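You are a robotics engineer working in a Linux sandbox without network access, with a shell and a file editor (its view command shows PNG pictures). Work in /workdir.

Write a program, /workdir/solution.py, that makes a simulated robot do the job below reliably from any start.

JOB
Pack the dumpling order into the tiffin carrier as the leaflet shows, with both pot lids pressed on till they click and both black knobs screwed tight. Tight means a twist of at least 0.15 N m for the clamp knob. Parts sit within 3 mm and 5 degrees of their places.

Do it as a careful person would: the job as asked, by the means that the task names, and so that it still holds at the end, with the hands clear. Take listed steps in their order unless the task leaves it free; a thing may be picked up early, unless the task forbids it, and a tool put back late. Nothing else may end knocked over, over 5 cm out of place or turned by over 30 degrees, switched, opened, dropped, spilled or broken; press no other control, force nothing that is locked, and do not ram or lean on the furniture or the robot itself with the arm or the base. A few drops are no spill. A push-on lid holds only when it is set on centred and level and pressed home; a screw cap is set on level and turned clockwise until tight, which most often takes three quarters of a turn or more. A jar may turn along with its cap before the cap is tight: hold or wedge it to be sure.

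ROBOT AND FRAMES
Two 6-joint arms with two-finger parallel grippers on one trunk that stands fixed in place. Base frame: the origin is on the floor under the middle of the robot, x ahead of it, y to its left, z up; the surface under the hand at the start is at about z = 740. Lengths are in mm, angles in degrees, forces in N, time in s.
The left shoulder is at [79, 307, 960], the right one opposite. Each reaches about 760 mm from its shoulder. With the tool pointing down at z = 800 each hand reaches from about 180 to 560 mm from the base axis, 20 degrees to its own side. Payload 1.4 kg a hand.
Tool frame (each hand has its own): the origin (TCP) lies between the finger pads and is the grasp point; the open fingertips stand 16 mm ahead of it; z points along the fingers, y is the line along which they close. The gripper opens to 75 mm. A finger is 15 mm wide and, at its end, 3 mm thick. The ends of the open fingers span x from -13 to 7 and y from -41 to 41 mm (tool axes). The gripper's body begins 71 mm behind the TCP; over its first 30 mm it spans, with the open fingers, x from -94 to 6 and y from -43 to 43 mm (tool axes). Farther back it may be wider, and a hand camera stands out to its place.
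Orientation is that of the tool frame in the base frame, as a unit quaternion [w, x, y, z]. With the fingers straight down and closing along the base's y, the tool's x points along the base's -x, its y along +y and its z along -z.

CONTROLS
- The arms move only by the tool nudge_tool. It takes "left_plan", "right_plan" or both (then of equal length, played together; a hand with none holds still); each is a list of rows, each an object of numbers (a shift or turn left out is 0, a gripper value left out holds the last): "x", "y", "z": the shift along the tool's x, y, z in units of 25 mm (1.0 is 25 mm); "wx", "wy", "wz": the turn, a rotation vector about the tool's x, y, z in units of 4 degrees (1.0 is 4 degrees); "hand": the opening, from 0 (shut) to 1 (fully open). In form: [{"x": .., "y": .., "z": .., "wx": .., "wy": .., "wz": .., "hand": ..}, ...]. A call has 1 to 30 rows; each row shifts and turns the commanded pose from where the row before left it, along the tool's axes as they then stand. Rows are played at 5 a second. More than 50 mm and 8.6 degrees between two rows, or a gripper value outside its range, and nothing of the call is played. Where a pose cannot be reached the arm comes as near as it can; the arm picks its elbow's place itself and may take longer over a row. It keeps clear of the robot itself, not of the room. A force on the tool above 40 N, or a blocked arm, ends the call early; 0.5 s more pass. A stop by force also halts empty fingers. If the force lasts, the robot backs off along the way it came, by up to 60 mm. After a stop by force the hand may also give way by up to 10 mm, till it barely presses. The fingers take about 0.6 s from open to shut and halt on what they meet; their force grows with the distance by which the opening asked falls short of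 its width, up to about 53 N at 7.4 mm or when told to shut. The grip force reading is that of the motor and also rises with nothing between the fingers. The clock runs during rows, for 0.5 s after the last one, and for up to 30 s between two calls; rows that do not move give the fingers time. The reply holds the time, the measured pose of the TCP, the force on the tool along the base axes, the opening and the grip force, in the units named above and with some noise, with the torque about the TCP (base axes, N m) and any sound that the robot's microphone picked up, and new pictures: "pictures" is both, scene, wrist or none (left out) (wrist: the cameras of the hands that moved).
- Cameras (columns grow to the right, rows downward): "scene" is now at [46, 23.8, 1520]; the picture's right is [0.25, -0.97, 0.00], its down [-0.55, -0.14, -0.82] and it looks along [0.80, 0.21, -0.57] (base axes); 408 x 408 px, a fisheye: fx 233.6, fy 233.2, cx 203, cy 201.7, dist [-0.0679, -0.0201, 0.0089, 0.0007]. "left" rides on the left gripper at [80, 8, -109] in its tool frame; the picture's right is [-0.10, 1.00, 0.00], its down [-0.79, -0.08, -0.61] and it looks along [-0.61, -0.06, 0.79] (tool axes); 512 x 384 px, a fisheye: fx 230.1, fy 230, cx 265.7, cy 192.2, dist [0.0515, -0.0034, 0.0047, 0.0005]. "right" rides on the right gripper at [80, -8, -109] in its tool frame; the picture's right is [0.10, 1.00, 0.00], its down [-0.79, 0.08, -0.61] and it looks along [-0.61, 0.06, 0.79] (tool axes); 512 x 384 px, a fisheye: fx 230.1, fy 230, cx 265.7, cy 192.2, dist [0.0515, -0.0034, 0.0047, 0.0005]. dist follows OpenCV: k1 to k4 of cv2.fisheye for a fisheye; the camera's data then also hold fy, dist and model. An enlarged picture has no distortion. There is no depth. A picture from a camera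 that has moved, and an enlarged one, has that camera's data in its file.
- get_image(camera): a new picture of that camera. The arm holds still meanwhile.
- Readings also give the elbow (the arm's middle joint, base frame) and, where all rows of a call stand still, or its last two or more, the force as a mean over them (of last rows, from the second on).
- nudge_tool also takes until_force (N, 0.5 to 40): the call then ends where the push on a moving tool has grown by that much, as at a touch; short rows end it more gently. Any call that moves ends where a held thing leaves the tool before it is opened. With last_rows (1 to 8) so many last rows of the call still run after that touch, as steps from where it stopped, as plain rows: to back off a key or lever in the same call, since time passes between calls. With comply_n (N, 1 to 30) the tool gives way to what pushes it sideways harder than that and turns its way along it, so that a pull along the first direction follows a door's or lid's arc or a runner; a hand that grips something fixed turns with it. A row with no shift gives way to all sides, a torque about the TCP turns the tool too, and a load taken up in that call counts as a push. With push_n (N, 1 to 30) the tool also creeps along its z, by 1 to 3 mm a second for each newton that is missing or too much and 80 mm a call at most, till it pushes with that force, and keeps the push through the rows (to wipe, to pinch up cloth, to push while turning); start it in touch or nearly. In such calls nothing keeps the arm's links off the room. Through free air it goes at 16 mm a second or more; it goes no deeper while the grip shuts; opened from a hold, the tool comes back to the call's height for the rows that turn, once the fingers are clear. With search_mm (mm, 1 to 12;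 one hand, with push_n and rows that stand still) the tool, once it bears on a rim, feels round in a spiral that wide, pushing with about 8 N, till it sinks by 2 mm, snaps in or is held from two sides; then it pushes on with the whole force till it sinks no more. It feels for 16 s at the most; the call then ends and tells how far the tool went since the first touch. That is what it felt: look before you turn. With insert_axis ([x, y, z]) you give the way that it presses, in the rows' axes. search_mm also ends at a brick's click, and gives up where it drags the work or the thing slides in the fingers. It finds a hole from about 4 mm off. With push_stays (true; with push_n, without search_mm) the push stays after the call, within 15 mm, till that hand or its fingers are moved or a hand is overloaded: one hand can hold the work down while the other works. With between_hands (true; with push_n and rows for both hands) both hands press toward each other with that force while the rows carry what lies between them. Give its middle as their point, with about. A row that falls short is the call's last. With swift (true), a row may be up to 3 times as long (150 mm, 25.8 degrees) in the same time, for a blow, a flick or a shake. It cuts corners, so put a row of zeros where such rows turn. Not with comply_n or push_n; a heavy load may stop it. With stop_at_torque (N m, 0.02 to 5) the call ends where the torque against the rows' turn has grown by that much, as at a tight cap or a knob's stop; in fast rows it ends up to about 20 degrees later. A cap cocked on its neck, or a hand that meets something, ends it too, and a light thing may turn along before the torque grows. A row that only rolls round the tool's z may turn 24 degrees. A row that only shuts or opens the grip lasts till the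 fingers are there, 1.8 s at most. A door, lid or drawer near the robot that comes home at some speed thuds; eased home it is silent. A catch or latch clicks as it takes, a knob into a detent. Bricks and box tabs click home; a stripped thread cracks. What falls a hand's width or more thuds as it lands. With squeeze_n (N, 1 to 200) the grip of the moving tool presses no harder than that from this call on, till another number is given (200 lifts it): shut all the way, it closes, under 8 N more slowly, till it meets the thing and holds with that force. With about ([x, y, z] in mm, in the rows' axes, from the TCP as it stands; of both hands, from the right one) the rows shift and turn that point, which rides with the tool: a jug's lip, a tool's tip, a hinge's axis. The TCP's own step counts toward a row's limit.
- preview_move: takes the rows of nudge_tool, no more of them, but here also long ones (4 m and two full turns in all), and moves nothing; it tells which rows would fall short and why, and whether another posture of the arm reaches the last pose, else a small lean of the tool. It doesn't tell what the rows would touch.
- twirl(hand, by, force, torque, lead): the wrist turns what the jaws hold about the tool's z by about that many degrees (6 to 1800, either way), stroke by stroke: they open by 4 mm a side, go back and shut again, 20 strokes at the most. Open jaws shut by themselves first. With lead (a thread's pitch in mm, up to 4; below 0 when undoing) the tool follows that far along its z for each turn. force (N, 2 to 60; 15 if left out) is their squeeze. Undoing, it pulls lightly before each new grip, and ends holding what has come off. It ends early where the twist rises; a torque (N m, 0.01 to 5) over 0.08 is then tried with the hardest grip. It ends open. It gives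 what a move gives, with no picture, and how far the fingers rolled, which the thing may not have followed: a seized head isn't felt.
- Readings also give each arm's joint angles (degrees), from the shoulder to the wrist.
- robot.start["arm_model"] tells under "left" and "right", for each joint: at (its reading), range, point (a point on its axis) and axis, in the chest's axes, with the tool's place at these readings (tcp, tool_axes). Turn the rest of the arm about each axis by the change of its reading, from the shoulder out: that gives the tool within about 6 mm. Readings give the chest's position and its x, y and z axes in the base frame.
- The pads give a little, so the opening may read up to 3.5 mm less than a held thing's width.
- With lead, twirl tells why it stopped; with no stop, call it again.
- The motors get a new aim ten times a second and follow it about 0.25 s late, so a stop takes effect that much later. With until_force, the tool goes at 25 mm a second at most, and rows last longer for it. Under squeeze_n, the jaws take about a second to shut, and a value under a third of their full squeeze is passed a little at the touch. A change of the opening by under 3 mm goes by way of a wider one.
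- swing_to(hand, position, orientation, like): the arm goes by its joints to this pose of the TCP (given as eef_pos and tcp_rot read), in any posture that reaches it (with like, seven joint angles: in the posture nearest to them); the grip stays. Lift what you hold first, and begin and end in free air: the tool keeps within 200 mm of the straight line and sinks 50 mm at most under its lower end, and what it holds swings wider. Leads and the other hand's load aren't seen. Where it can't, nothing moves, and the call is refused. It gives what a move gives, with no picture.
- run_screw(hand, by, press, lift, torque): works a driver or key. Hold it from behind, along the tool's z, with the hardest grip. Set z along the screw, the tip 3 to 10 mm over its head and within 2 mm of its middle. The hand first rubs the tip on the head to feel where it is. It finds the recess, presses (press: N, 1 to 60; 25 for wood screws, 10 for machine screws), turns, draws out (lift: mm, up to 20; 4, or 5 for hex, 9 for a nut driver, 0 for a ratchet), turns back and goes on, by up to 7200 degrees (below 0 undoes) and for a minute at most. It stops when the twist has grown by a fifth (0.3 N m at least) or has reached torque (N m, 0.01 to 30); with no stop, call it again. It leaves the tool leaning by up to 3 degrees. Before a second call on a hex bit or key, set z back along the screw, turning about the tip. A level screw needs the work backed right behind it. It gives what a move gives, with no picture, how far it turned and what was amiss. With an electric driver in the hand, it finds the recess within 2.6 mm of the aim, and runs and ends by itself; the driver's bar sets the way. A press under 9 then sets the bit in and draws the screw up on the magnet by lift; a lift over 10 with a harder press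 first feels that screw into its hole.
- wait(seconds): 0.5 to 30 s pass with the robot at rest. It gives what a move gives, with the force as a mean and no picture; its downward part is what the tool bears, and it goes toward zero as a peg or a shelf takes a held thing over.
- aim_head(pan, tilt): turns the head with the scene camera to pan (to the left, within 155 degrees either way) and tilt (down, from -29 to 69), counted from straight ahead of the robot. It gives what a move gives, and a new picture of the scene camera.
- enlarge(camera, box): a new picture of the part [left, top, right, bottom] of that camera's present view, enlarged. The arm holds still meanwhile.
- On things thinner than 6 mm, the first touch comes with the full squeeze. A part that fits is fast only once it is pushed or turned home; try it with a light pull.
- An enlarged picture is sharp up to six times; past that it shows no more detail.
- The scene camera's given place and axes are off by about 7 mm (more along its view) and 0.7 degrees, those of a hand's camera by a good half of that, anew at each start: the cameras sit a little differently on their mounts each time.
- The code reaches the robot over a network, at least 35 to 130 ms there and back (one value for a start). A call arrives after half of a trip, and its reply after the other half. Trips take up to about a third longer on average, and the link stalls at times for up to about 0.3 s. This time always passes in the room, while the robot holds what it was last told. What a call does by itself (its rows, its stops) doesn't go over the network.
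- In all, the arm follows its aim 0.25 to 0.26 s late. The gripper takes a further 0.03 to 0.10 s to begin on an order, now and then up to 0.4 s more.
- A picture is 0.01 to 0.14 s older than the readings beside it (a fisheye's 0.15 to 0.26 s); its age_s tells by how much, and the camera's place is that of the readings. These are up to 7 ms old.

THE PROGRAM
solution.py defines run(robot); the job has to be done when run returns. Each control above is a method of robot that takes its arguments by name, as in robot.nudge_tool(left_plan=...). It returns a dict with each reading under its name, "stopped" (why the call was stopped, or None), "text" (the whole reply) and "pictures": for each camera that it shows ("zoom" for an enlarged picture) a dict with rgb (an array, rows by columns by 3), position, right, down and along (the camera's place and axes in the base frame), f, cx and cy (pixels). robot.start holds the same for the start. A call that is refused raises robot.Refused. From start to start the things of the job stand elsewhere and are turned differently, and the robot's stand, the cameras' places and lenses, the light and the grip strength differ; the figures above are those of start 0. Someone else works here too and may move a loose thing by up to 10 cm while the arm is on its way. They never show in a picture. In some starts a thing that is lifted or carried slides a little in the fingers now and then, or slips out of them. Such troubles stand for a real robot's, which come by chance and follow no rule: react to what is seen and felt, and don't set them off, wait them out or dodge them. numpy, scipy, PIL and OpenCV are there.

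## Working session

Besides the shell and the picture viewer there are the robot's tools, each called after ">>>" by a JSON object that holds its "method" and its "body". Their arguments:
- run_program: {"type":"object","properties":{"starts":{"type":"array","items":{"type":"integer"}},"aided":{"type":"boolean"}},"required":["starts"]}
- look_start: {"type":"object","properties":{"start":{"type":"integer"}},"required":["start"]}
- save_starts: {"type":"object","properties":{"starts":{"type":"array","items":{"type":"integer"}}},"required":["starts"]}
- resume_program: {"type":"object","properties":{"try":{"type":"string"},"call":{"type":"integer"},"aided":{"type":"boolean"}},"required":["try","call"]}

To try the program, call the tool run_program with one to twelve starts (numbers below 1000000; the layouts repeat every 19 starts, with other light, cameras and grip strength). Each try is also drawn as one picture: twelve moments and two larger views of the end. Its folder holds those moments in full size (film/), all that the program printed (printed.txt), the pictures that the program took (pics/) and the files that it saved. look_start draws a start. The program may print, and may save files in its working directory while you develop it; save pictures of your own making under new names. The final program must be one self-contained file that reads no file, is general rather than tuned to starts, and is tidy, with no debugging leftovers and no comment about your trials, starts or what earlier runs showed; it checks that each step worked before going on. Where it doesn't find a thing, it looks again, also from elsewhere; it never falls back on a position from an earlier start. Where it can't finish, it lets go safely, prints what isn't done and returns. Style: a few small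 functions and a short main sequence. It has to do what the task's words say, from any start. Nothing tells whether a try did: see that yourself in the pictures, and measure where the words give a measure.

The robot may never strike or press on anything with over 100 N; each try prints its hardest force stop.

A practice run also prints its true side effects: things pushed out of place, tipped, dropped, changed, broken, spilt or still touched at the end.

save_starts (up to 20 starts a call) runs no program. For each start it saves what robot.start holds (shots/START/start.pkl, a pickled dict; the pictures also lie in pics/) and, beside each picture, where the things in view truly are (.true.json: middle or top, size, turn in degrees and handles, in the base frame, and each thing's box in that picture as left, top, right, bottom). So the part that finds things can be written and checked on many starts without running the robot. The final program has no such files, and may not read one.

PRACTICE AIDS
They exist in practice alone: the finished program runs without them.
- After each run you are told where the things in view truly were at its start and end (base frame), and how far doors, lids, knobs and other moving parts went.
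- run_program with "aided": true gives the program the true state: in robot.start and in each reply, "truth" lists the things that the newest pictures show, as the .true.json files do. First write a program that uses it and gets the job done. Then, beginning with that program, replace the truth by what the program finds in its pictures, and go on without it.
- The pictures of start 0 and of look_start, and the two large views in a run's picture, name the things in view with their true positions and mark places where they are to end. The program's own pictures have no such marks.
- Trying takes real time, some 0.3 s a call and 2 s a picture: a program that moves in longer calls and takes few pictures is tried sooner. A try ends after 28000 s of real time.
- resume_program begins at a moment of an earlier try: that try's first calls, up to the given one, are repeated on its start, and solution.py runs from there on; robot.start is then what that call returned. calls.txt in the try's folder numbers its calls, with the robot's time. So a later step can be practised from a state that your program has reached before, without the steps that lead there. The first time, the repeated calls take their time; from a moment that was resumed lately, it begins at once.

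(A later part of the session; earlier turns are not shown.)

```bash
cd /workdir/src; cat a_*.py b_*.py c_*.py
```

```text
"""Packs the dumpling order into the tiffin carrier, in the leaflet's order."""
import collections
import functools
import itertools

import cv2
import numpy as np
from numpy.linalg import inv, norm
from scipy import ndimage
from scipy.spatial import ConvexHull
from scipy.spatial.transform import Rotation

# ---------------------------------------------------------------- geometry (mm, degrees)

TABLE = 740.0
UP = np.array([0.0, 0.0, 1.0])
DOWN = np.diag([-1.0, 1.0, -1.0])       # tool axes with the fingers straight down


def rot(*vector):
    """The turn by a rotation vector: three numbers, or an array of any number of vectors."""
    v = np.array(vector if len(vector) == 3 else vector[0], float)
    return Rotation.from_rotvec(v.reshape(-1, 3), degrees=True).as_matrix().reshape(v.shape + (3,))


def rotvec(R):
    return Rotation.from_matrix(R[:3, :3]).as_rotvec(degrees=True)


def pose(p=(0, 0, 0), R=np.eye(3)):
    T = np.zeros(np.broadcast_shapes(np.shape(p)[:-1], R.shape[:-2]) + (4, 4))
    T[..., :3, :3], T[..., :3, 3], T[..., 3, 3] = R, p, 1
    return T


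def flat(x, y, z, yaw=0.0):
    return pose((x, y, z), rot(0, 0, yaw))


def apply(T, points):
    return np.asarray(points) @ T[..., :3, :3].swapaxes(-1, -2) + (T[..., None, :3, 3] if T.ndim > 2 else T[:3, 3])


def shifted(T, shift, turn=(0, 0, 0)):
    """T shifted along, and turned on the spot about, the base axes."""
    return pose(T[..., :3, 3] + shift, rot(turn) @ T[..., :3, :3])


def backed(T, distance):
    """A tool pose drawn back along the fingers."""
    return T @ pose(-np.multiply.outer(distance, UP))


def gap(A, B):
    """The shift and turn (base axes) that take pose A to pose B."""
    return np.r_[B[:3, 3] - A[:3, 3], rotvec(B[:3, :3] @ A[:3, :3].T)]


def unit(v):
    return v / (norm(v, axis=-1, keepdims=True) + 1e-12)


def wrap(angle, period=360):
    return (angle + period / 2) % period - period / 2


def yaw_of(T):
    return np.degrees(np.arctan2(T[1, 0], T[0, 0]))


def tilt_of(T):
    return np.degrees(np.arccos(np.clip(T[..., 2, 2], -1, 1)))


# ---------------------------------------------------------------- the shapes of the parts

# How an edge shows: its inner side has a hue (centre, half width, least saturation) or a brightness.
HUES = {"red": (0, 13, .35), "sauce": (20, 11, .4), "wood": (25, 10, .35), "yellow": (47, 11, .35),
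        "leaf": (82, 22, .3), "green": (134, 20, .3), "blue": (207, 14, .3), "navy": (224, 14, .4),
        "cream": (42, 22, .1)}
LOOKS = list(HUES) + ["light", "dark", "any"]


def outline(length, width, radius, z, x=0.0, steps=9):
    """Points round a level rectangle with rounded corners, anticlockwise."""
    points = []
    for k, (sx, sy) in enumerate([(1, 1), (-1, 1), (-1, -1), (1, -1)]):
        a = np.radians(90 * k + np.linspace(0, 90, steps))
        points.append(np.c_[x + sx * (length / 2 - radius) + radius * np.cos(a),
                            sy * (width / 2 - radius) + radius * np.sin(a), np.full(steps, z)])
    return np.vstack(points)


def circle(diameter, z, x=0.0):
    a = np.radians(np.arange(0, 360, 10))
    return np.c_[x + diameter / 2 * np.cos(a), diameter / 2 * np.sin(a), np.full(len(a), z)]


def turned(*profile, x=0.0):
    return np.vstack([circle(diameter, z, x) for diameter, z in profile])


def box(xs, ys, zs):
    return np.array(list(itertools.product(xs, ys, zs)), float)


class Shape:
    """Convex blocks (for hiding and clearance) and sampled edges (for matching with pictures)."""

    def __init__(self, period=180):
        self.period = period            # turn after which it looks the same; 0 for a round thing
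        self.blocks, self.corners = [], np.zeros((0, 3))
        self.edges = np.zeros((0, 15))  # point, tangent, two normals, tube radius, is a ring, look

    def _edge(self, a, b, n1, n2, radius, ring, look):
        count = max(1, round(norm(b - a) / 2.5))
        rest = np.r_[unit(b - a), n1, n2, radius, ring, LOOKS.index(look)]
        return [np.r_[a + (b - a) * (k + .5) / count, rest] for k in range(count)]

    def block(self, points):
        planes = np.unique(ConvexHull(points).equations.round(4), axis=0)
        middle = (points.min(0) + points.max(0)) / 2
        self.blocks.append((points, planes, middle, norm(points - middle, axis=1).max()))
        self.corners = np.vstack([self.corners, points])
        self.size = norm(self.corners, axis=1).max()
        return self

    @functools.lru_cache(None)
    def cloud(self, spacing):
        """Points all over the blocks' faces."""
        points = []
        for block, *_ in self.blocks:
            for corners in block[ConvexHull(block).simplices]:
                n = int(norm(corners - np.roll(corners, 1, 0), axis=1).max() / spacing) + 1
                points.append(np.array([(i, j, n - i - j) for i in range(n + 1) for j in range(n + 1 - i)]) @ corners / n)
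        points = np.vstack([self.corners] + points)
        return points[np.unique((points / spacing).round(), axis=0, return_index=True)[1]]

    def contour(self, points, look, where=lambda point: True):
        """The silhouette of the points' convex hull, from wherever it is seen."""
        hull, rows = ConvexHull(points), []
        for face, neighbours in enumerate(hull.neighbors):
            for k, other in enumerate(neighbours):
                n1, n2 = hull.equations[face, :3], hull.equations[other, :3]
                if other > face and n1 @ n2 < .9999:
                    rows += self._edge(*points[np.delete(hull.simplices[face], k)], n1, n2, 0, 0, look)
        self.edges = np.vstack([self.edges] + [row for row in rows if where(row)])
        return self

    def body(self, points, look):
        return self.block(points).contour(points, look)

    def ring(self, points, look, side=1, radius=0.0):
        """A level loop seen from above; what has the look lies inside it (side 1) or outside (-1)."""
        rows = []
        for a, b in zip(points, np.roll(points, -1, 0)):
            rows += self._edge(a, b, UP, side * np.cross(unit(b - a), UP), radius, 1, look)
        self.edges = np.vstack([self.edges] + rows)
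        return self


ROD, ROD_TOP = 96.0, 151.0              # from the middle to a rod or an eye; a rod's height
PLATE, TIN_HEIGHT, TIN_FLOOR, EYE_TOP, RIDGE, STRAP = 4.0, 35.3, 2.0, 27.0, 14.0, 3.0
BAYS, RINGS = (-49.0, 49.0, 0.0), (-53.0, 53.0)


def with_eyes(shape, diameter, low, high):
    for x in (-ROD, ROD):
        shape.block(turned((diameter, low), (diameter, high), x=x)[::3]).ring(circle(6.8, high, x), "light", -1)
        shape.contour(turned((diameter, max(low, high - 2.5)), (diameter, high), x=x), "light",
                      where=lambda p: abs(p[0]) > 91)
    return shape


def tin_shape(colour):
    shape = Shape().block(box((-80, 80), (-37, 37), (0, TIN_FLOOR)))
    outer, inner = outline(170, 84, 16, 0, steps=3), outline(165, 79, 13.5, 0, steps=3)
    for k in range(len(outer)):
        foot = np.vstack([outer[[k - 1, k]], inner[[k - 1, k]]])
        shape.block(np.vstack([foot, foot + TIN_HEIGHT * UP]))
    shape.contour(np.vstack([outline(167.3, 81.1, 15, z) for z in (0, 34)]), colour, where=lambda p: p[2] < 30)
    rim = outline(167.7, 81.6, 14.8, 33.9)
    shape.ring(rim, colour, 1, -1.4).ring(rim, "dark", 1, 1.4)
    return with_eyes(shape, 18.6, EYE_TOP - 3, EYE_TOP)


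def frame_shape():
    shape = Shape().block(np.vstack([outline(212, 80.5, 31, z, steps=4) for z in (0, PLATE)]))
    shape.ring(outline(212, 80.5, 31, PLATE), "light")
    for x in (-ROD, ROD):
        rod = turned((5.8, PLATE), (5.8, ROD_TOP - 2.5), (4, ROD_TOP - .3), x=x)
        shape.block(rod[::3]).contour(rod, "any")
    return shape


def cover_shape():
    shape = Shape().block(np.vstack([outline(170, 84, 16, z, steps=3) for z in (0, 2.5)]))
    shape.block(box((-75, 75), (-11.5, 11.5), (2.5, RIDGE))).ring(outline(166.3, 80.4, 14.6, 2.7), "light")
    shape.contour(np.vstack([outline(170.5, 85, 16.5, z) for z in (.5, 3)]), "dark")
    return with_eyes(shape, 18.3, 0, 2.5)


def handle_shape():
    shape = Shape().block(box((-88, 88), (-9.3, 9.3), (0, STRAP))).block(box((-51, 51), (-2.5, 2.5), (STRAP, 37)))
    shape.contour(box((-86, 86), (-9.3, 9.3), (2.5, STRAP)), "light", where=lambda p: abs(p[0]) < 85)
    shape.body(turned((14.4, -34), (14.4, 34))[:, ::-1] + (0, 0, 34.7), "wood")
    return with_eyes(shape, 20.7, 0, STRAP)


def parcel_shape():
    layers = [(64, 22, 3, 0), (67.4, 27, 3, 4), (67, 27.7, 3, 8), (62, 26.5, 3, 12), (51, 20.6, 3, 14.5)]
    shape = Shape().block(np.vstack([outline(*layer, steps=2) for layer in layers[::2]]))
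    return shape.contour(np.vstack([outline(*layer, steps=3) for layer in layers]), "leaf")


def round_shape(look, *profile, sunk=0.0):
    """A turned part; sunk lowers its block's top below a ring that is seen there."""
    points = turned(*profile)
    shape = Shape(0).contour(points, look)
    return shape.block(np.minimum(points, (99, 99, profile[-1][1] - sunk))[::3])


SHAPES = {
    "frame": frame_shape(), "blue tin": tin_shape("blue"), "yellow tin": tin_shape("yellow"),
    "red tin": tin_shape("red"), "cover": cover_shape(), "handle": handle_shape(), "parcel": parcel_shape(),
    "pot": round_shape("any", (33.3, 0), (38.2, 8.6), (38.2, 21.4), sunk=1).ring(circle(33.8, 21), "sauce"),
    "dish": round_shape("navy", (25.5, 0), (35, 10), (35, 20)),
    "lid": round_shape("green", (44.7, 0), (45, 8.6), (44, 9.5)),
    "knob": round_shape("dark", (18.7, 0), (25.7, 5.6), (25.7, 13.4)),
}


@functools.lru_cache(None)
def hand_shape(width):
    """The gripper in its tool frame, opened to this width."""
    shape = Shape().block(box((-94, 6), (-43, 43), (-101, -71))).block(box((-76, -12), (-32, 32), (-195, -101)))
    tip, knee, root = box((-7, 7), (0, 3), [16]), box((-22, 8), (0, 7), [-12]), box((-70, 8), (0, 26), [-71])
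    for side, piece in itertools.product((-1, 1), (np.vstack([tip, knee]), np.vstack([knee, root]))):
        shape.block((piece + (0, width / 2, 0)) * (1, side, 1))
    return shape


CAMERA_SHAPE = Shape().block(box((62, 98), (-25, 25), (-130, -94)))
FOREARM_SHAPE, WRIST_SHAPE = (Shape().block(box(xs, (-32, 32), zs))
                              for xs, zs in (((-30, 275), (20, 92)), ((-30, 104), (-35, 45))))


def fingertips_shape(width):
    """The outline of the two fingertips as their camera sees it."""
    tip = np.vstack([box((-2.7, 7.9), (-1, 1.6), [11.6]), box((-20.6, 8), [-.7], [-8]), box((-8, 8), [5.1], [-8])])
    shape = Shape().block(box((-40, 40), (-40, 40), (0, 1)))
    for side in (-1, 1):
        shape.contour((tip + (0, width / 2, 0)) * (1, side, 1), "dark", where=lambda p: p[2] > -7)
    return shape


class Thing:
    """A part, hand or camera, with its pose relative to what carries it (None: the room)."""
    margin = 0.7                        # how far round it edges count as hidden

    def __init__(self, kind, T, parent=None):
        self.kind, self.shape, self.parent, self.local = kind, SHAPES.get(kind), None, T
        self.attach(parent)

    @property
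    def T(self):
        return self.parent.T @ self.local if self.parent else self.local

    @T.setter
    def T(self, T):
        T = inv(self.parent.T) @ T if self.parent else T
        self.local = pose(T[:3, 3], rot(rotvec(T)))

    @property
    def at(self):
        return self.T[:3, 3]

    def attach(self, parent):
        T = self.T
        self.parent = parent
        self.T = T

    def rides_on(self, other):
        return self is other or bool(self.parent and self.parent.rides_on(other))

    def may_hide(self, other, eye):
        sights = np.array([self.at, other.at]) - eye
        ranges = norm(sights, axis=1)
        sizes = np.array([self.shape.size, other.shape.size]) / ranges
        return sizes.max() >= 1 or np.arccos(min(sights[0] @ sights[1] / ranges.prod(), 1)) < np.arcsin(sizes).sum()

    def hides(self, points, eye, margin=-0.8):
        """Which of the points it hides from the eye."""
        back = inv(self.T)
        points, eye = apply(back, points), apply(back, eye)
        rays, hidden = eye - points, np.zeros(len(points), bool)
        for _, planes, middle, radius in self.shape.blocks:
            t = np.clip(((middle - points) * rays).sum(1) / (rays * rays).sum(1), 0, 1)
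            near = np.flatnonzero(norm(points + t[:, None] * rays - middle, axis=1) < radius + margin + 1)
            if len(near):
                out = points[near] @ planes[:, :3].T + planes[:, 3] - margin
                rate = rays[near] @ planes[:, :3].T + 1e-12
                enter = np.where(rate < 0, -out / rate, 0).max(1)
                hidden[near] |= enter < np.where(rate > 0, -out / rate, 1).min(1)
        return hidden

    def distance(self, points):
        """About how far each point lies outside it."""
        points = apply(inv(self.T), points)
        return np.min([(points @ planes[:, :3].T + planes[:, 3]).max(1) for _, planes, _, _ in self.shape.blocks], 0)


# ---------------------------------------------------------------- matching shapes with pictures

def camera_pose(picture):
    return pose(picture["position"], Rotation.from_matrix(
        np.c_[picture["right"], picture["down"], picture["along"]]).as_matrix())


def has_hue(hsv, look):
    """0 to 1: how well colours agree with a hue of HUES."""
    centre, width, saturation = HUES[look]
    return np.clip(1.5 - abs(wrap(hsv[..., 0] - centre)) / width, 0, 1) * np.clip(
        (hsv[..., 1] / saturation - .7) / .6, 0, 1)


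class View:
    """A picture, white-balanced and scaled to its grey, and the camera that took it."""

    def __init__(self, picture, camera):
        self.camera, self.dist = camera, picture.get("dist")
        self.f = np.array([picture["f"], picture.get("fy", picture["f"])])
        self.centre = np.array([picture["cx"], picture["cy"]])
        rgb = cv2.GaussianBlur(picture["rgb"].astype(np.float32), (0, 0), .7)
        some = rgb[::4, ::4].reshape(-1, 3)
        greys = some[(np.ptp(some, axis=1) < .2 * some.max(1)) & (some.max(1) > 70)]
        self.grey = np.float32(np.median(greys, 0) if len(greys) > 200 else 120)
        self.rgb = rgb / self.grey
        self.size = np.array(rgb.shape[1::-1])

    def pixels(self, points):
        x, y, z = np.moveaxis(apply(inv(self.camera.T), points), -1, 0)
        scale = 1 / np.maximum(z, 1e-3)
        if self.dist is not None:
            r = np.hypot(x, y) + 1e-9
            t = np.arctan2(r, z)
            scale = t * np.polyval([*self.dist[::-1], 1], t * t) / r
        return np.stack([x * scale, y * scale], -1) * self.f + self.centre

    def shows(self, points, border=4):
        uv = self.pixels(points)
        ahead = unit(apply(inv(self.camera.T), points))[..., 2] > .5
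        return ahead & (uv > border).all(-1) & (uv < self.size - border).all(-1)

    def colours(self, uv):
        uv = uv.astype(np.float32)
        return cv2.remap(self.rgb, uv[..., 0], uv[..., 1], cv2.INTER_LINEAR, borderMode=cv2.BORDER_REPLICATE)

    def edges(self, thing, others):
        """The thing's visible edge samples: points and outward normals (in its own frame), and looks."""
        e, eye = thing.shape.edges, apply(inv(thing.T), self.camera.at)
        sight = unit(eye - e[:, :3])
        facing1, facing2 = (sight * e[:, 6:9]).sum(1), (sight * e[:, 9:12]).sum(1)
        keep = np.where(e[:, 13] > 0, facing1 > .15, facing1 * facing2 < 0)
        e, sight = e[keep], sight[keep]
        normals = unit(np.cross(e[:, 3:6], sight))
        normals *= np.sign((normals * (e[:, 9:12] + e[:, 6:9] * (1 - e[:, 13:14]))).sum(1))[:, None]
        points = e[:, :3] + e[:, 12:13] * normals
        world = apply(thing.T, points)
        keep = self.shows(world)
        for other in others:
            if keep.any() and other.may_hide(thing, self.camera.at):
                keep[keep] = ~other.hides(world[keep], self.camera.at, -1.2 if other is thing else other.margin)
        return points[keep], normals[keep], e[keep, 14].astype(int)

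    def match(self, points, normals, looks, reach):
        """Seeks each edge within reach (mm) along its normal: its offset in mm, its clarity, and px per mm."""
        uv = self.pixels(points)
        along = np.cross(normals, unit(points - self.camera.at))
        tangent, step = unit(self.pixels(points + along) - uv), self.pixels(points + normals) - uv
        across = tangent[:, ::-1] * (1, -1)
        scale = (step * across).sum(1)
        across, scale = across * np.sign(scale)[:, None], abs(scale)
        reach = np.clip(reach * scale, 1.5, 60)
        half = int(reach.max()) + 4
        offsets = np.arange(-half, half + 1.0)
        line = uv[:, None] + offsets[None, :, None] * across[:, None]
        rgb = sum(self.colours(line + k * tangent[:, None]) for k in (-1.2, 0, 1.2)) / 3
        fall = (rgb[:, 1:-3] - rgb[:, 3:-1]) / (.5 + rgb[:, 2:-2].max(-1, keepdims=True))
        score, hsv = norm(fall, axis=-1) / 1.73, cv2.cvtColor(rgb, cv2.COLOR_RGB2HSV)
        for index in np.unique(looks):
            rows, look = looks == index, LOOKS[index]
            if look in HUES:
                hue = has_hue(hsv[rows], look)
                score[rows] *= 2 * np.clip(hue[:, :-4] - hue[:, 4:], 0, .5)
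            elif look != "any":
                brighter = hsv[rows, 1:-3, 2] > hsv[rows, 3:-1, 2]
                score[rows] *= brighter == (look == "light")
        offsets = offsets[2:-2]
        peaks = (score[:, 1:-1] >= score[:, :-2]) & (score[:, 1:-1] > score[:, 2:])
        near = np.exp(-(offsets[1:-1] / reach[:, None]) ** 2) * (abs(offsets[1:-1]) <= reach[:, None])
        rated = np.sqrt(np.minimum(score[:, 1:-1], .25)) * peaks * near
        rows, best = np.arange(len(uv)), rated.argmax(1) + 1
        a, b, c = score[rows, best - 1], score[rows, best], score[rows, best + 1]
        offset = offsets[best] + np.clip((a - c) / np.minimum(2 * (a - 2 * b + c), -1e-9), -.5, .5)
        return offset / scale, np.clip(b / .03 - .7, 0, 1) * (rated.max(1) > 0), scale


def compare(edges, nodes, reach):
    """A row for each edge sample: its offset, clarity and noise, and how each node's motion would move it."""
    rows = {}
    for view, thing, points, normals, looks in edges:
        points, normals = apply(thing.T, points), normals @ thing.T[:3, :3].T
        offset, clarity, scale = view.match(points, normals, looks, reach)
        slopes = np.zeros((len(points), len(nodes), 6))
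        for k, node in enumerate(nodes):
            if sign := thing.rides_on(node) - view.camera.rides_on(node):
                axes = sign * node.T[:3, :3]
                slopes[:, k] = np.c_[normals @ axes, np.radians(np.cross(points - node.at, normals)) @ axes]
        rows.setdefault(thing, []).append(
            np.c_[offset, clarity, np.hypot(.35 / scale, .2), slopes.reshape(len(points), -1)])
    return {thing: np.vstack(parts) for thing, parts in rows.items()}


def fit(views, things, others, free, reach=6.0):
    """Moves the free things, hands and cameras till the things' edges agree with the views.

    free maps each to how far it may be off along and about its own x, y and z. others may hide edges.
    Returns for each thing the share of its visible edges that were found, and their number.
    """
    nodes = list(free)
    prior = np.concatenate([1 / np.maximum(free[node], 1e-3) ** 2 for node in nodes] or [[]])
    moved, drift = np.zeros(len(prior)), np.inf
    for _ in range(14):
        if drift > 2:
            edges = [(view, thing, *view.edges(thing, others)) for view in views for thing in things
                     if view.shows(apply(thing.T, thing.shape.corners[::7]), -30).any()]
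            edges, drift = [entry for entry in edges if len(entry[2]) > 2], 0
        rows = compare(edges, nodes, reach)
        if not rows or not nodes:
            break
        table = np.vstack(list(rows.values()))
        offset, clarity, noise, J = table[:, 0], table[:, 1], table[:, 2], table[:, 3:]
        step = np.zeros(len(prior))
        for spread in reach * np.array([.7, .5, .35, .25, .2]):
            weight = .2 * clarity / noise ** 2 / (1 + ((offset - J @ step) / np.hypot(noise, spread)) ** 2) ** 2
            step = np.linalg.solve(J.T * weight @ J + np.diag(prior), J.T @ (weight * offset) - prior * moved)
        for node, (shift, turn) in zip(nodes, step.reshape(-1, 2, 3)):
            node.local = node.local @ pose(shift, rot(turn))
        travel = np.percentile(abs(J @ step), 95)
        moved, drift = moved + step, drift + travel
        if travel < .15 * reach:
            if reach <= 1.2:
                break
            reach = max(reach * .45, 1.2)
    found = {thing: (r[:, 1] * (abs(r[:, 0]) < 2 * r[:, 2] + .2)) for thing, r in rows.items()}
    return {thing: (found[thing].mean(), len(found[thing])) if thing in found else (0, 0) for thing in things}


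def agreement(shares):
    """The share of all edges that were found; each thing counts by the root of its number of edges."""
    share, seen = np.array(list(shares.values()) or [(0, 0)]).T
    return share @ np.sqrt(seen) / max(np.sqrt(seen).sum(), 1)
```

```bash
cd /workdir/src; cat d_*.py e_*.py f_*.py
```

```text
# ---------------------------------------------------------------- finding things on the table

# For each kind: how many there are; the look, length and width of the patch it makes, and the heights that this spans.
KIT = {"blue tin": (1, "blue", 166, 80, (0, 34)), "yellow tin": (1, "yellow", 166, 80, (0, 34)),
       "red tin": (1, "red", 166, 80, (0, 34)), "cover": (1, "cream", 166, 80, (3, 3)),
       "parcel": (6, "leaf", 67, 27, (3, 13)), "pot": (2, "sauce", 33, 33, (21, 21)),
       "dish": (1, "dish", 33, 33, (5, 20)), "lid": (2, "green", 45, 45, (1, 9)),
       "handle": (1, "wood", 68, 17, (35, 35)), "frame": (1, "plain", 200, 70, (4, 4)),
       "knob": (2, "dark", 25, 25, (4, 13))}
CELL, CORNER, CELLS = 2.0, np.array([220.0, -640.0]), (370, 710)     # the grid of the top view


def level(shift, turn):
    """The freedom (see fit) of a thing that lies flat."""
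    return np.array([shift, shift, 0, 0, 0, turn])


def patch(length, width, yaw, smear, size):
    """A template: a rounded rectangle, turned by yaw and drawn out along x as a height is in the top view."""
    rim = outline(length, width, width / 2 if length == width else width / 4, 0) @ rot(0, 0, yaw).T
    cells = np.vstack([rim + (s * smear / 2, 0, 0) for s in (-1, 1)])[:, 1::-1] / CELL + size // 2
    return cv2.fillConvexPoly(np.zeros((size, size), np.float32), cv2.convexHull(cells.round().astype(np.int32)), 1)


def strongest_line(image):
    """The nearly level line across the image where it rises most, as its row at each column."""
    rise = np.clip(ndimage.gaussian_filter1d(image, 1.5, axis=0, order=1), 0, .03)
    columns = np.arange(image.shape[1])
    lines = np.arange(20, len(image) - 20)[:, None, None] + np.outer(np.linspace(-.05, .05, 21), columns - columns.mean())
    totals = rise[lines.round().astype(int), columns].sum(-1)
    return lines[np.unravel_index(totals.argmax(), totals.shape)]


def mosaic(views, points):
    """The colours at the points, each from the view that has it farthest inside, all at one exposure."""
    rgb, depth = np.zeros(points.shape, np.float32), np.zeros(points.shape[:2])
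    for view in views:
        uv = view.pixels(points)
        colours, inside = view.colours(uv) * view.grey, np.minimum(uv, view.size - uv).min(-1)
        both = (inside > 2) & (depth > 2)
        if both.sum() > 200:
            colours *= np.median((rgb[both] + 1) / (colours[both] + 1), 0)
        rgb[inside > depth], depth = colours[inside > depth], np.maximum(inside, depth)
    return rgb, depth > 0


def lighting(value, bare):
    """The smooth brightness of the bare table."""
    u, v = np.indices(CELLS) / 400
    terms = np.dstack([u ** i * v ** j for i in range(3) for j in range(5 - i)])
    A, b = terms[bare][::9], np.log(value[bare][::9] + .01)
    smooth = np.median(b)
    for spread in (.25, .15, .1, .06, .05, .05):
        weight = 1 / (1 + ((b - smooth) / spread) ** 2) ** 2
        factors = np.linalg.solve(A.T * weight @ A + np.eye(A.shape[1]) * .003, A.T @ (weight * b))
        smooth = A @ factors
    return np.exp(np.clip(terms @ factors, -.6, .6))


def cells_of(points):
    """The grid's cells under the points, as an index."""
    cells = np.clip(((points[..., :2] - CORNER) / CELL).round().astype(int), 0, np.subtract(CELLS, 1))
    return cells[..., 0], cells[..., 1]


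def distance_from(things, eye=np.array([0, 0, 1e7])):
    """For each cell, how far it is from those that the things hide from the eye."""
    mask = np.zeros(CELLS, np.uint8)
    mask[0, 0] = 1
    for thing in things:
        for points, *_ in thing.shape.blocks:
            rays = apply(thing.T, points) - eye
            cells = np.c_[cells_of(eye + rays * (TABLE - eye[2]) / rays[:, 2:])[::-1]]
            cv2.fillConvexPoly(mask, cv2.convexHull(cells.astype(np.int32)), 1)
    return CELL * cv2.distanceTransform(1 - mask, cv2.DIST_L2, 5)


class TopView:
    """The scene camera's views laid out on the table's plane, in units of the table's own grey."""

    def __init__(self, views):
        self.views, self.eye = views, views[0].camera.at
        self.xy = np.moveaxis(np.indices(CELLS), 0, -1) * CELL + CORNER
        rgb, seen = mosaic(views, np.dstack([self.xy, np.full(CELLS, TABLE)]))
        self.hsv = cv2.cvtColor(rgb / np.median(rgb[120:240, 150:500], (0, 1)), cv2.COLOR_RGB2HSV)
        self.front = CORNER[0] + CELL * strongest_line(-self.hsv[:150, 150:450, 1]).max() + 10
        self.wall = CORNER[1] + CELL * (500 + strongest_line(self.hsv[120:280, 500:, 2].T).min())
        self.table = (self.xy[..., 0] > self.front - 5) & (self.xy[..., 1] < self.wall + 5) & seen
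        self.hsv[..., 2] /= lighting(self.hsv[..., 2], self.table & (self.evidence("plain") > .9)
                                     & (self.hsv[..., 1] < .1) & (self.xy[..., 0] < self.front + 480))

    def evidence(self, look):
        _, saturation, value = np.moveaxis(self.hsv, -1, 0)
        if look == "dish":
            return np.maximum(self.evidence("navy"), self.evidence("red") * .7)
        if look == "dark":
            return np.clip((.75 - value) / .15, 0, 1) * (saturation < .25)
        if look == "cream":
            return has_hue(self.hsv, look) * (value > .85) * (saturation < .3)
        if look == "plain":
            return np.clip((.12 - ndimage.morphological_gradient(ndimage.gaussian_filter(value, .7), 3)) / .06, 0, 1)
        return has_hue(self.hsv, look)

    def candidates(self, kind, z, taken):
        """Poses, best first, at which a thing of this kind may stand at height z."""
        count, look, length, width, (low, high) = KIT[kind]
        scale = (self.eye[2] - TABLE) / (self.eye[2] - z - (low + high) / 2)
        evidence = np.float32(self.evidence(look) * (self.table & ~taken))
        yaws, size = np.arange(0, 180 if length > width else 1, 5), int((length * scale + 80) / CELL) | 1
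        scores, around = [], np.maximum(evidence, self.hsv[..., 2] > 1.4)
        for yaw in yaws:
            inner, outer = (patch(length * scale + rim, width * scale + rim, yaw, .8 * (high - low), size)
                            for rim in (0, 16))
            scores.append(cv2.filter2D(evidence, -1, inner / inner.sum())
                          - .6 * cv2.filter2D(around, -1, (outer - inner) / (outer - inner).sum()))
        best, yaw = np.max(scores, 0), yaws[np.argmax(scores, 0)]
        for _ in range(count + 5):
            cell = np.unravel_index(best.argmax(), CELLS)
            if best[cell] < .2:
                return
            yield flat(*(self.eye[:2] + (self.xy[cell] - self.eye[:2]) / scale), z, yaw[cell])
            best[norm(self.xy - self.xy[cell], axis=-1) < .45 * (width + length / 2)] = 0

    def find(self, kind, count, known, z=TABLE):
        """Up to count things of this kind, besides the known ones, each checked against its edges."""
        rated = []
        for T in self.candidates(kind, z, distance_from(known, self.eye) == 0):
            thing = Thing(kind, T)
            freedom = level(10, 10 * bool(thing.shape.period))
            share, seen = fit(self.views, [thing], known + [thing], {thing: freedom}, 10)[thing]
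            for _ in range(2 * (.2 < share < .7)):
                share, seen = fit(self.views, [thing], known + [thing], {thing: freedom}, 14)[thing]
            if share > .45 and seen > 12 and all(norm(thing.at - t.at) > 20 for _, t in rated):
                rated.append((share, thing))
            if sum(share > .7 for share, _ in rated) >= count:
                break
        return [thing for _, thing in sorted(rated, key=lambda pair: -pair[0])[:count]]

    def strangers(self, known):
        """The height of the wall and of whatever else is on the table, each as high as its patch allows."""
        odd = (abs(self.hsv[..., 2] - .95) > .33) | (self.hsv[..., 1] > .3) | (self.evidence("cream") > .9)
        odd = ndimage.binary_opening(odd & self.table & (distance_from(known, self.eye) > 10), np.ones((3, 3)))
        labels, _ = ndimage.label(ndimage.binary_fill_holes(ndimage.binary_closing(odd, np.ones((9, 9)))))
        heights = np.where(self.xy[..., 1] > self.wall, 1700, TABLE)
        for k, (rows, _) in enumerate(ndimage.find_objects(labels)):
            if (labels == k + 1).sum() > 100:
                heights[labels == k + 1] = TABLE + min(1.3 * CELL * (rows.stop - rows.start), 400)
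        return heights


# ---------------------------------------------------------------- an arm

SIDES = {"left": 1, "right": -1}
# Base, shoulder, elbow, wrist pitch, wrist yaw and roll: each joint's place on the link before it, and its axis.
JOINTS = [((60, 0, 960), 2), ((20, 0, 0), 1), ((0, 0, 264), 1), ((245, 0, 60), 1), ((74, 0, 0), 2), ((0, 0, 0), 0)]
LIMITS = np.array([(-100, 100), (-85, 115), (20, 170), (-86, 86), (-84, 84), (-114, 114)])
SLACK = np.array([.15, .45, .35, .25, .28, .18])    # degrees by which a joint trails its aim
UPPER_ARM, FOREARM, FOREARM_BEND = 264.0, np.hypot(245, 60), np.degrees(np.arctan2(60, 245))
WRIST_TO_TOOL = pose((166.3, 0, -44), rot(0, 90, 0))
# How far the readings may err: each joint, the pose of the arm's foot and that of the tool.
DOUBT = np.diag(np.r_[.5, 1, .5, 4, 1.5, 2, 9, 9, 9, .7, .7, .7, 2, 2, 2, .4, .4, .4] ** 2)


class Setback(Exception):
    """Something is not as expected: look again and start the step afresh."""


def links(side, q):
    """The poses of the forearm, the wrist and the tool at the joint angles (any number of them)."""
    poses = [flat(0, 300 * SIDES[side], 0)]
    for (place, axis), angle in zip(JOINTS, np.moveaxis(q - (0, 0, 90, 0, 0, 0), -1, 0)):
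        poses.append(poses[-1] @ pose(place, rot(np.multiply.outer(angle, np.eye(3)[axis]))))
    return poses[3], poses[4], poses[6] @ WRIST_TO_TOOL


def inverse(side, T):
    """The joint angles for tool poses (any number of them); the elbow is straight where they are too far."""
    W = T @ inv(WRIST_TO_TOOL)
    x, y, z = np.moveaxis(W[..., :3, 3] - (60, 300 * SIDES[side], 960), -1, 0)
    base = np.arctan2(y, x)
    c, s = np.cos(base)[..., None], np.sin(base)[..., None]
    ahead, aside = c * W[..., 0, :3] + s * W[..., 1, :3], c * W[..., 1, :3] - s * W[..., 0, :3]
    pitch = np.arctan2(-W[..., 2, 0], ahead[..., 0])
    r, z = np.hypot(x, y) - 20 - 74 * np.cos(pitch), z + 74 * np.sin(pitch)
    bend = np.arccos(np.clip((r * r + z * z - UPPER_ARM ** 2 - FOREARM ** 2) / (2 * UPPER_ARM * FOREARM), -1, 1))
    shoulder = np.arctan2(r, z) - np.arctan2(FOREARM * np.sin(bend), UPPER_ARM + FOREARM * np.cos(bend))
    elbow = bend + np.radians(FOREARM_BEND)
    return np.degrees(np.stack([base, shoulder, elbow, pitch - shoulder - elbow + np.pi / 2,
                                np.arcsin(np.clip(aside[..., 0], -1, 1)), np.arctan2(-aside[..., 2], aside[..., 1])], -1))


def between(A, B, step=30.0, turn=6.0):
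    """Poses from A (left out) to B in a straight line."""
    d = gap(A, B)
    count = int(max(norm(d[:3]) / step, norm(d[3:]) / turn)) + 1
    return [shifted(A, d[:3] * k / count, d[3:] * k / count) for k in range(1, count + 1)]


def sweep(start, end, step):
    """Joint angles from start (left out) to end, all joints at once."""
    return np.linspace(start, end, int((abs(end - start) * (1, 1, .8, .7, .7, .5)).max() / step) + 2)[1:]


class Arm:
    """Moves a hand to true poses. How the readings err is learnt from the hand's camera."""

    def __init__(self, robot, side):
        self.robot, self.side = robot, side
        self.errors, self.doubt = np.zeros(18), DOUBT
        self.rest = (np.zeros(6), np.zeros(3))      # what the last look left unexplained, and where
        self.parts = [Thing(kind, np.eye(4)) for kind in ("forearm", "wrist", "hand")]
        for part, shape in zip(self.parts, (FOREARM_SHAPE, WRIST_SHAPE, None)):
            part.shape, part.margin = shape, 1.5
        self.hand, self.held = self.parts[2], None
        self.pads = Thing("pads", np.eye(4))        # carries the held thing, and shifts as that slides
        self.take(robot.start)
        self.command, self.target = self.read, self.q
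        self.sense, self.bias = np.ones(6), np.zeros(6)     # each joint's last direction, and its sag
        self.camera = Thing("camera", inv(self.read) @ camera_pose(robot.start["pictures"][side]))
        self.camera.parent = self.pads.parent = self.hand
        self.whole = View(robot.start["pictures"][side], self.camera)
        usual = pose((450, 250 * SIDES[side], 800), DOWN)
        self.learn(inverse(side, usual), usual, (5, 5, 5, 99, 99, 99))

    def take(self, reply):
        w, x, y, z = reply[self.side + "_tcp_rot"]
        self.read = pose(reply[self.side + "_eef_pos"], Rotation.from_quat([x, y, z, w]).as_matrix())
        self.q, self.width = inverse(self.side, self.read), reply[self.side + "_gripper_width"]
        self.reply, self.hand.shape = reply, hand_shape(round(self.width))
        for part, T in zip(self.parts, (*self.model(self.q)[:2], self.true(self.q))):
            part.T = T

    def model(self, q, errors=None):
        """Where the forearm, the wrist and the tool are at these readings of the joints."""
        e = self.errors if errors is None else errors
        forearm, wrist, tool = (pose(e[6:9], rot(e[9:12])) @ T for T in links(self.side, q + e[:6]))
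        return forearm, wrist, tool @ pose(e[12:15], rot(e[15:]))

    def joints(self, T):
        """The readings of the joints that the model gives for tool poses."""
        e = self.errors
        return inverse(self.side, inv(pose(e[6:9], rot(e[9:12]))) @ T @ inv(pose(e[12:15], rot(e[15:])))) - e[:6]

    def room(self, T):
        """How many degrees the joints stay inside their limits at tool poses; below 0 is out of reach."""
        q = self.joints(T)
        q[..., 2] += min(self.errors[2], 0)
        return np.minimum(q - LIMITS[:, 0], LIMITS[:, 1] - q).min(-1)

    def leftover(self, T):
        return self.rest[0] * np.exp(-(norm(T[:3, 3] - self.rest[1]) / 150) ** 2)

    def true(self, q):
        T = self.model(q)[2]
        return shifted(T, *np.split(self.leftover(T), 2))

    def aim(self, T):
        return self.joints(shifted(T, *np.split(-self.leftover(T), 2)))

    def slopes(self, q):
        T = self.model(q)[2]
        return np.array([gap(T, self.model(q, self.errors + d)[2]) for d in np.eye(18) * .01]).T / .01

    def uncertainty(self):
        """How far the hand may be off (see fit); less where it has just looked."""
        J = np.kron(np.eye(2), self.hand.T[:3, :3].T) @ self.slopes(self.q)
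        play = min(1 + norm(self.hand.at - self.rest[1]) / 100, 2.5)
        return np.hypot(np.sqrt(np.diag(J @ self.doubt @ J.T)), play * np.repeat([1, .25], 3))

    def learn(self, q, T, noise=(1.5, 1.5, 1.5, .35, .35, .35)):
        """Takes in that at the readings q the hand is truly at T."""
        J, before = self.slopes(q), self.errors
        gain = self.doubt @ J.T @ inv(J @ self.doubt @ J.T + np.diag(np.square(noise)))
        for _ in range(3):
            self.errors = before + gain @ (gap(self.model(q)[2], T) + J @ (self.errors - before))
        self.doubt = self.doubt - gain @ J @ self.doubt + 1e-4 * DOUBT
        self.rest = (gap(self.model(q)[2], T), T[:3, 3].copy())

    def commands(self, path):
        """The poses to command for joint angles, each joint led by as much as its friction holds it back."""
        aims, far = [], self.target
        for q in path:
            self.sense = np.where((q - far) * self.sense < -.1, -self.sense, self.sense)
            far = np.where((q - far) * self.sense > 0, q, far)
            aims.append(np.clip(q + self.sense * SLACK + self.bias, *(LIMITS + (-2, 2)).T))
        self.target = path[-1]
        return links(self.side, np.array(aims))[2]

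    def follow(self, path, **options):
        return play({self: path}, **options)

    def move(self, goal, step=20.0, **options):
        """Goes to the goal in a straight line."""
        return self.follow([self.aim(T) for T in between(self.true(self.target), goal, step, step / 4)], **options)

    def trim(self, share=.85):
        """Makes up for how far the arm is off its aim."""
        self.bias = np.clip(self.bias + share * (self.target - self.q), -4, 4)

    def miss(self, goal, spots=((0, 0, 0),)):
        """How far the spots (tool frame) are from where the goal has them; height counts less."""
        return norm((apply(goal, spots) - apply(self.hand.T, spots)) * (1, 1, .7), axis=1).max()

    def arrive(self, goal, tolerance, spots=((0, 0, 0),), tries=6):
        """Comes down to the goal again and again, always the same way, till it is met."""
        wanted = self.aim(goal)
        back = self.aim(shifted(goal, 5 * UP)) - wanted
        back += np.where(abs(back) > .15, np.sign(back), -self.sense) * .25
        for k in range(tries):
            self.follow([*sweep(self.target, wanted + back, 2), *(wanted + back * share for share in (1, .5, 0))])
            if self.miss(goal, spots) < tolerance or k == tries - 1:
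                return
            self.trim(.5 if k else .85)

    def grip(self, opening, force=200):
        self.take(self.robot.nudge_tool(**{self.side + "_plan": [{"hand": opening / 75}, {}]}, squeeze_n=force))
        return self.width

    def snap(self, around=None, size=60):
        """A view of the hand's camera: all of it, or enlarged to size (mm) round a point."""
        if around is None:
            return View(self.robot.get_image(camera=self.side)["pictures"][self.side], self.camera)
        return enlarged(self.robot, self.side, self.whole, around, size)


def play(paths, opening=None, **options):
    """Takes each arm through its joint angles and lets it come to rest. Returns why it stopped early, if it did."""
    commands = {arm: arm.commands(path) for arm, path in paths.items()}
    stages = [{arm: arm.command for arm in paths}]
    for goals in zip(*commands.values()):
        lines = [between(stages[-1][arm], goal, 48, 8.4) for arm, goal in zip(paths, goals)]
        stages += [{arm: line[min(k, len(line) - 1)] for arm, line in zip(paths, lines)}
                   for k in range(max(map(len, lines)))]
    stages += stages[-1:] * 2
    for first in range(0, len(stages) - 1, 30):
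        poses = {arm: [stage[arm] for stage in stages[first:first + 31]] for arm in paths}
        plans = {arm.side + "_plan": [row(A, B, opening) for A, B in zip(line, line[1:])] for arm, line in poses.items()}
        reply = next(iter(paths)).robot.nudge_tool(**plans, **options)
        for arm, line in poses.items():
            arm.take(reply)
            arm.command = line[-1]
            if reply["stopped"]:
                arm.target = arm.q
                arm.command = min((T for A, B in zip(line, line[1:]) for T in between(A, B, .5, .5)),
                                  key=lambda T: norm(gap(T, arm.read)))
        if reply["stopped"]:
            return reply["stopped"]


def row(A, B, opening):
    step = inv(A) @ B
    values = dict(zip(("x", "y", "z", "wx", "wy", "wz"), np.r_[step[:3, 3] / 25, rotvec(step) / 4].round(5).tolist()))
    return values if opening is None else {**values, "hand": opening / 75}


def enlarged(robot, name, whole, around, size):
    middle, half = whole.pixels(around), whole.f[0] * size / 2 / norm(around - whole.camera.at)
    half = min(max(half, whole.size[0] / 12), whole.size[1] / 2 - 1)
    middle = np.clip(middle, half, whole.size - half)
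    area = [int(v) for v in (*(middle - half), *(middle + half))]
    return View(robot.enlarge(camera=name, box=area)["pictures"]["zoom"], whole.camera)


# ---------------------------------------------------------------- what is where

PARKED = np.array([0, -25, 85, 45, 0, 0.0])     # joint angles: raised, and out of the scene camera's sight
SLIDE = np.array([1.5, .5, 1.5, .3, 1.5, .5])   # how far a held thing may shift between two looks (see fit)


class World:
    """The things of the job as last seen, and the ways to look at them."""

    def __init__(self, robot):
        self.robot, self.things, self.head, self.busy = robot, [], None, None
        self.arms = [Arm(robot, side) for side in SIDES]

    def of_kind(self, kind):
        return [thing for thing in self.things if thing.kind == kind]

    def hiders(self):
        return self.things + [part for arm in self.arms for part in arm.parts]

    def turn_head(self, pan):
        picture = self.robot.aim_head(pan=pan, tilt=55)["pictures"]["scene"]
        self.neck = Thing("neck", camera_pose(picture))
        self.head = self.head or Thing("camera", np.eye(4))
        self.head.parent = self.neck
        self.whole = View(picture, self.head)

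    def top_view(self):
        places = [(x, y, TABLE + 10) for x in (430, 690) for y in (20, -210, -440, 250, 480)]
        return TopView([enlarged(self.robot, "scene", self.whole, np.array(p), 320) for p in places])

    def survey(self):
        """Finds all things with the scene camera; the arms must be parked."""
        first = not self.head
        if first:
            self.turn_head(0)
        top = self.top_view()
        for kind, (count, *_) in KIT.items():
            self.things += top.find(kind, count - len(self.of_kind(kind)), self.things)
        for _ in range(2):
            fit(top.views, self.things, self.things,
                {self.head: np.array([1, 1, 9, .7, .7, .1]), **{thing: level(20, 3) for thing in self.things}}, 3)
        top = TopView(top.views)
        self.front, self.ground = top.front, ndimage.maximum_filter(top.strangers(self.things), 25)

    def look(self, arm, free={}, close=(), reach=6.0):
        """Corrects the poses of the hand, of what it holds and of the free things. Returns how well each is seen.

        close: points and sizes for enlarged views, with which the scene camera looks too.
        """
        views = [arm.snap()] + [arm.snap(*spot) for spot in close]
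        free = {arm.hand: arm.uncertainty(), **({arm.pads: SLIDE} if arm.held else {}), **free}
        if close:
            views += [enlarged(self.robot, "scene", self.whole, np.mean([p for p, _ in close], 0), 280)]
            free[self.head] = np.array([1.5, 1.5, 1.5, .15, .15, .15])
        shown = [thing for thing in self.things if views[0].shows(apply(thing.T, thing.shape.corners[::5])).any()]
        loose = {thing: level(1, .5 * bool(thing.shape.period)) for thing in shown if not thing.parent}
        fit(views, shown, self.hiders(), free, reach)
        shares = fit(views, shown, self.hiders(), {**loose, **free}, 2)
        arm.learn(arm.q, arm.hand.T)
        self.views = views
        return collections.defaultdict(lambda: (0, 0), shares)

    def find_fingertips(self, arm):
        """Corrects where the camera sits on the hand."""
        tips = Thing("fingertips", arm.hand.T)
        tips.shape = fingertips_shape(arm.width)
        views = [arm.snap(), arm.snap(arm.hand.at, 120)]
        return [fit(views, [tips], [], {arm.camera: np.array([4, 4, 4, 0, 0, 0])}, reach) for reach in (9, 3)][-1][tips]

    def find_bearings(self, arm):
        """Turns the hand's pose till the coloured things fall where its camera sees them."""
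        view, start = arm.snap(), arm.hand.T
        hsv = cv2.cvtColor(view.rgb, cv2.COLOR_RGB2HSV)
        turns = np.array(list(itertools.product(range(-8, 9, 2), range(-12, 13, 2), range(-6, 7, 2))))
        backs = np.array([start @ inv(shifted(start, 0, turn)) for turn in turns])
        scores = -.002 * (turns ** 2).sum(1)
        for thing in self.things:
            _, look, length, width, heights = KIT[thing.kind]
            if look in ("red", "blue", "yellow", "leaf", "green"):
                seen = cv2.GaussianBlur(np.float32(has_hue(hsv, look)), (0, 0), 2)
                for rim, weight in ((-8, 1), (24, -.5)):
                    points = apply(thing.T, outline(length + rim, width + rim, 8, np.mean(heights), steps=3))
                    points = points @ backs[:, :3, :3].transpose(0, 2, 1) + backs[:, None, :3, 3]
                    u, v = np.moveaxis(np.clip(view.pixels(points), 0, view.size - 1).astype(int), -1, 0)
                    scores += weight * (seen[v, u] * view.shows(points)).mean(1)
        arm.hand.T = shifted(start, 0, turns[scores.argmax()])
        for reach in (16, 6):
            shares = fit([view], self.things, self.hiders(), {arm.hand: np.array([8, 8, 8, 3, 3, 3])}, reach)
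        return agreement(shares)
```

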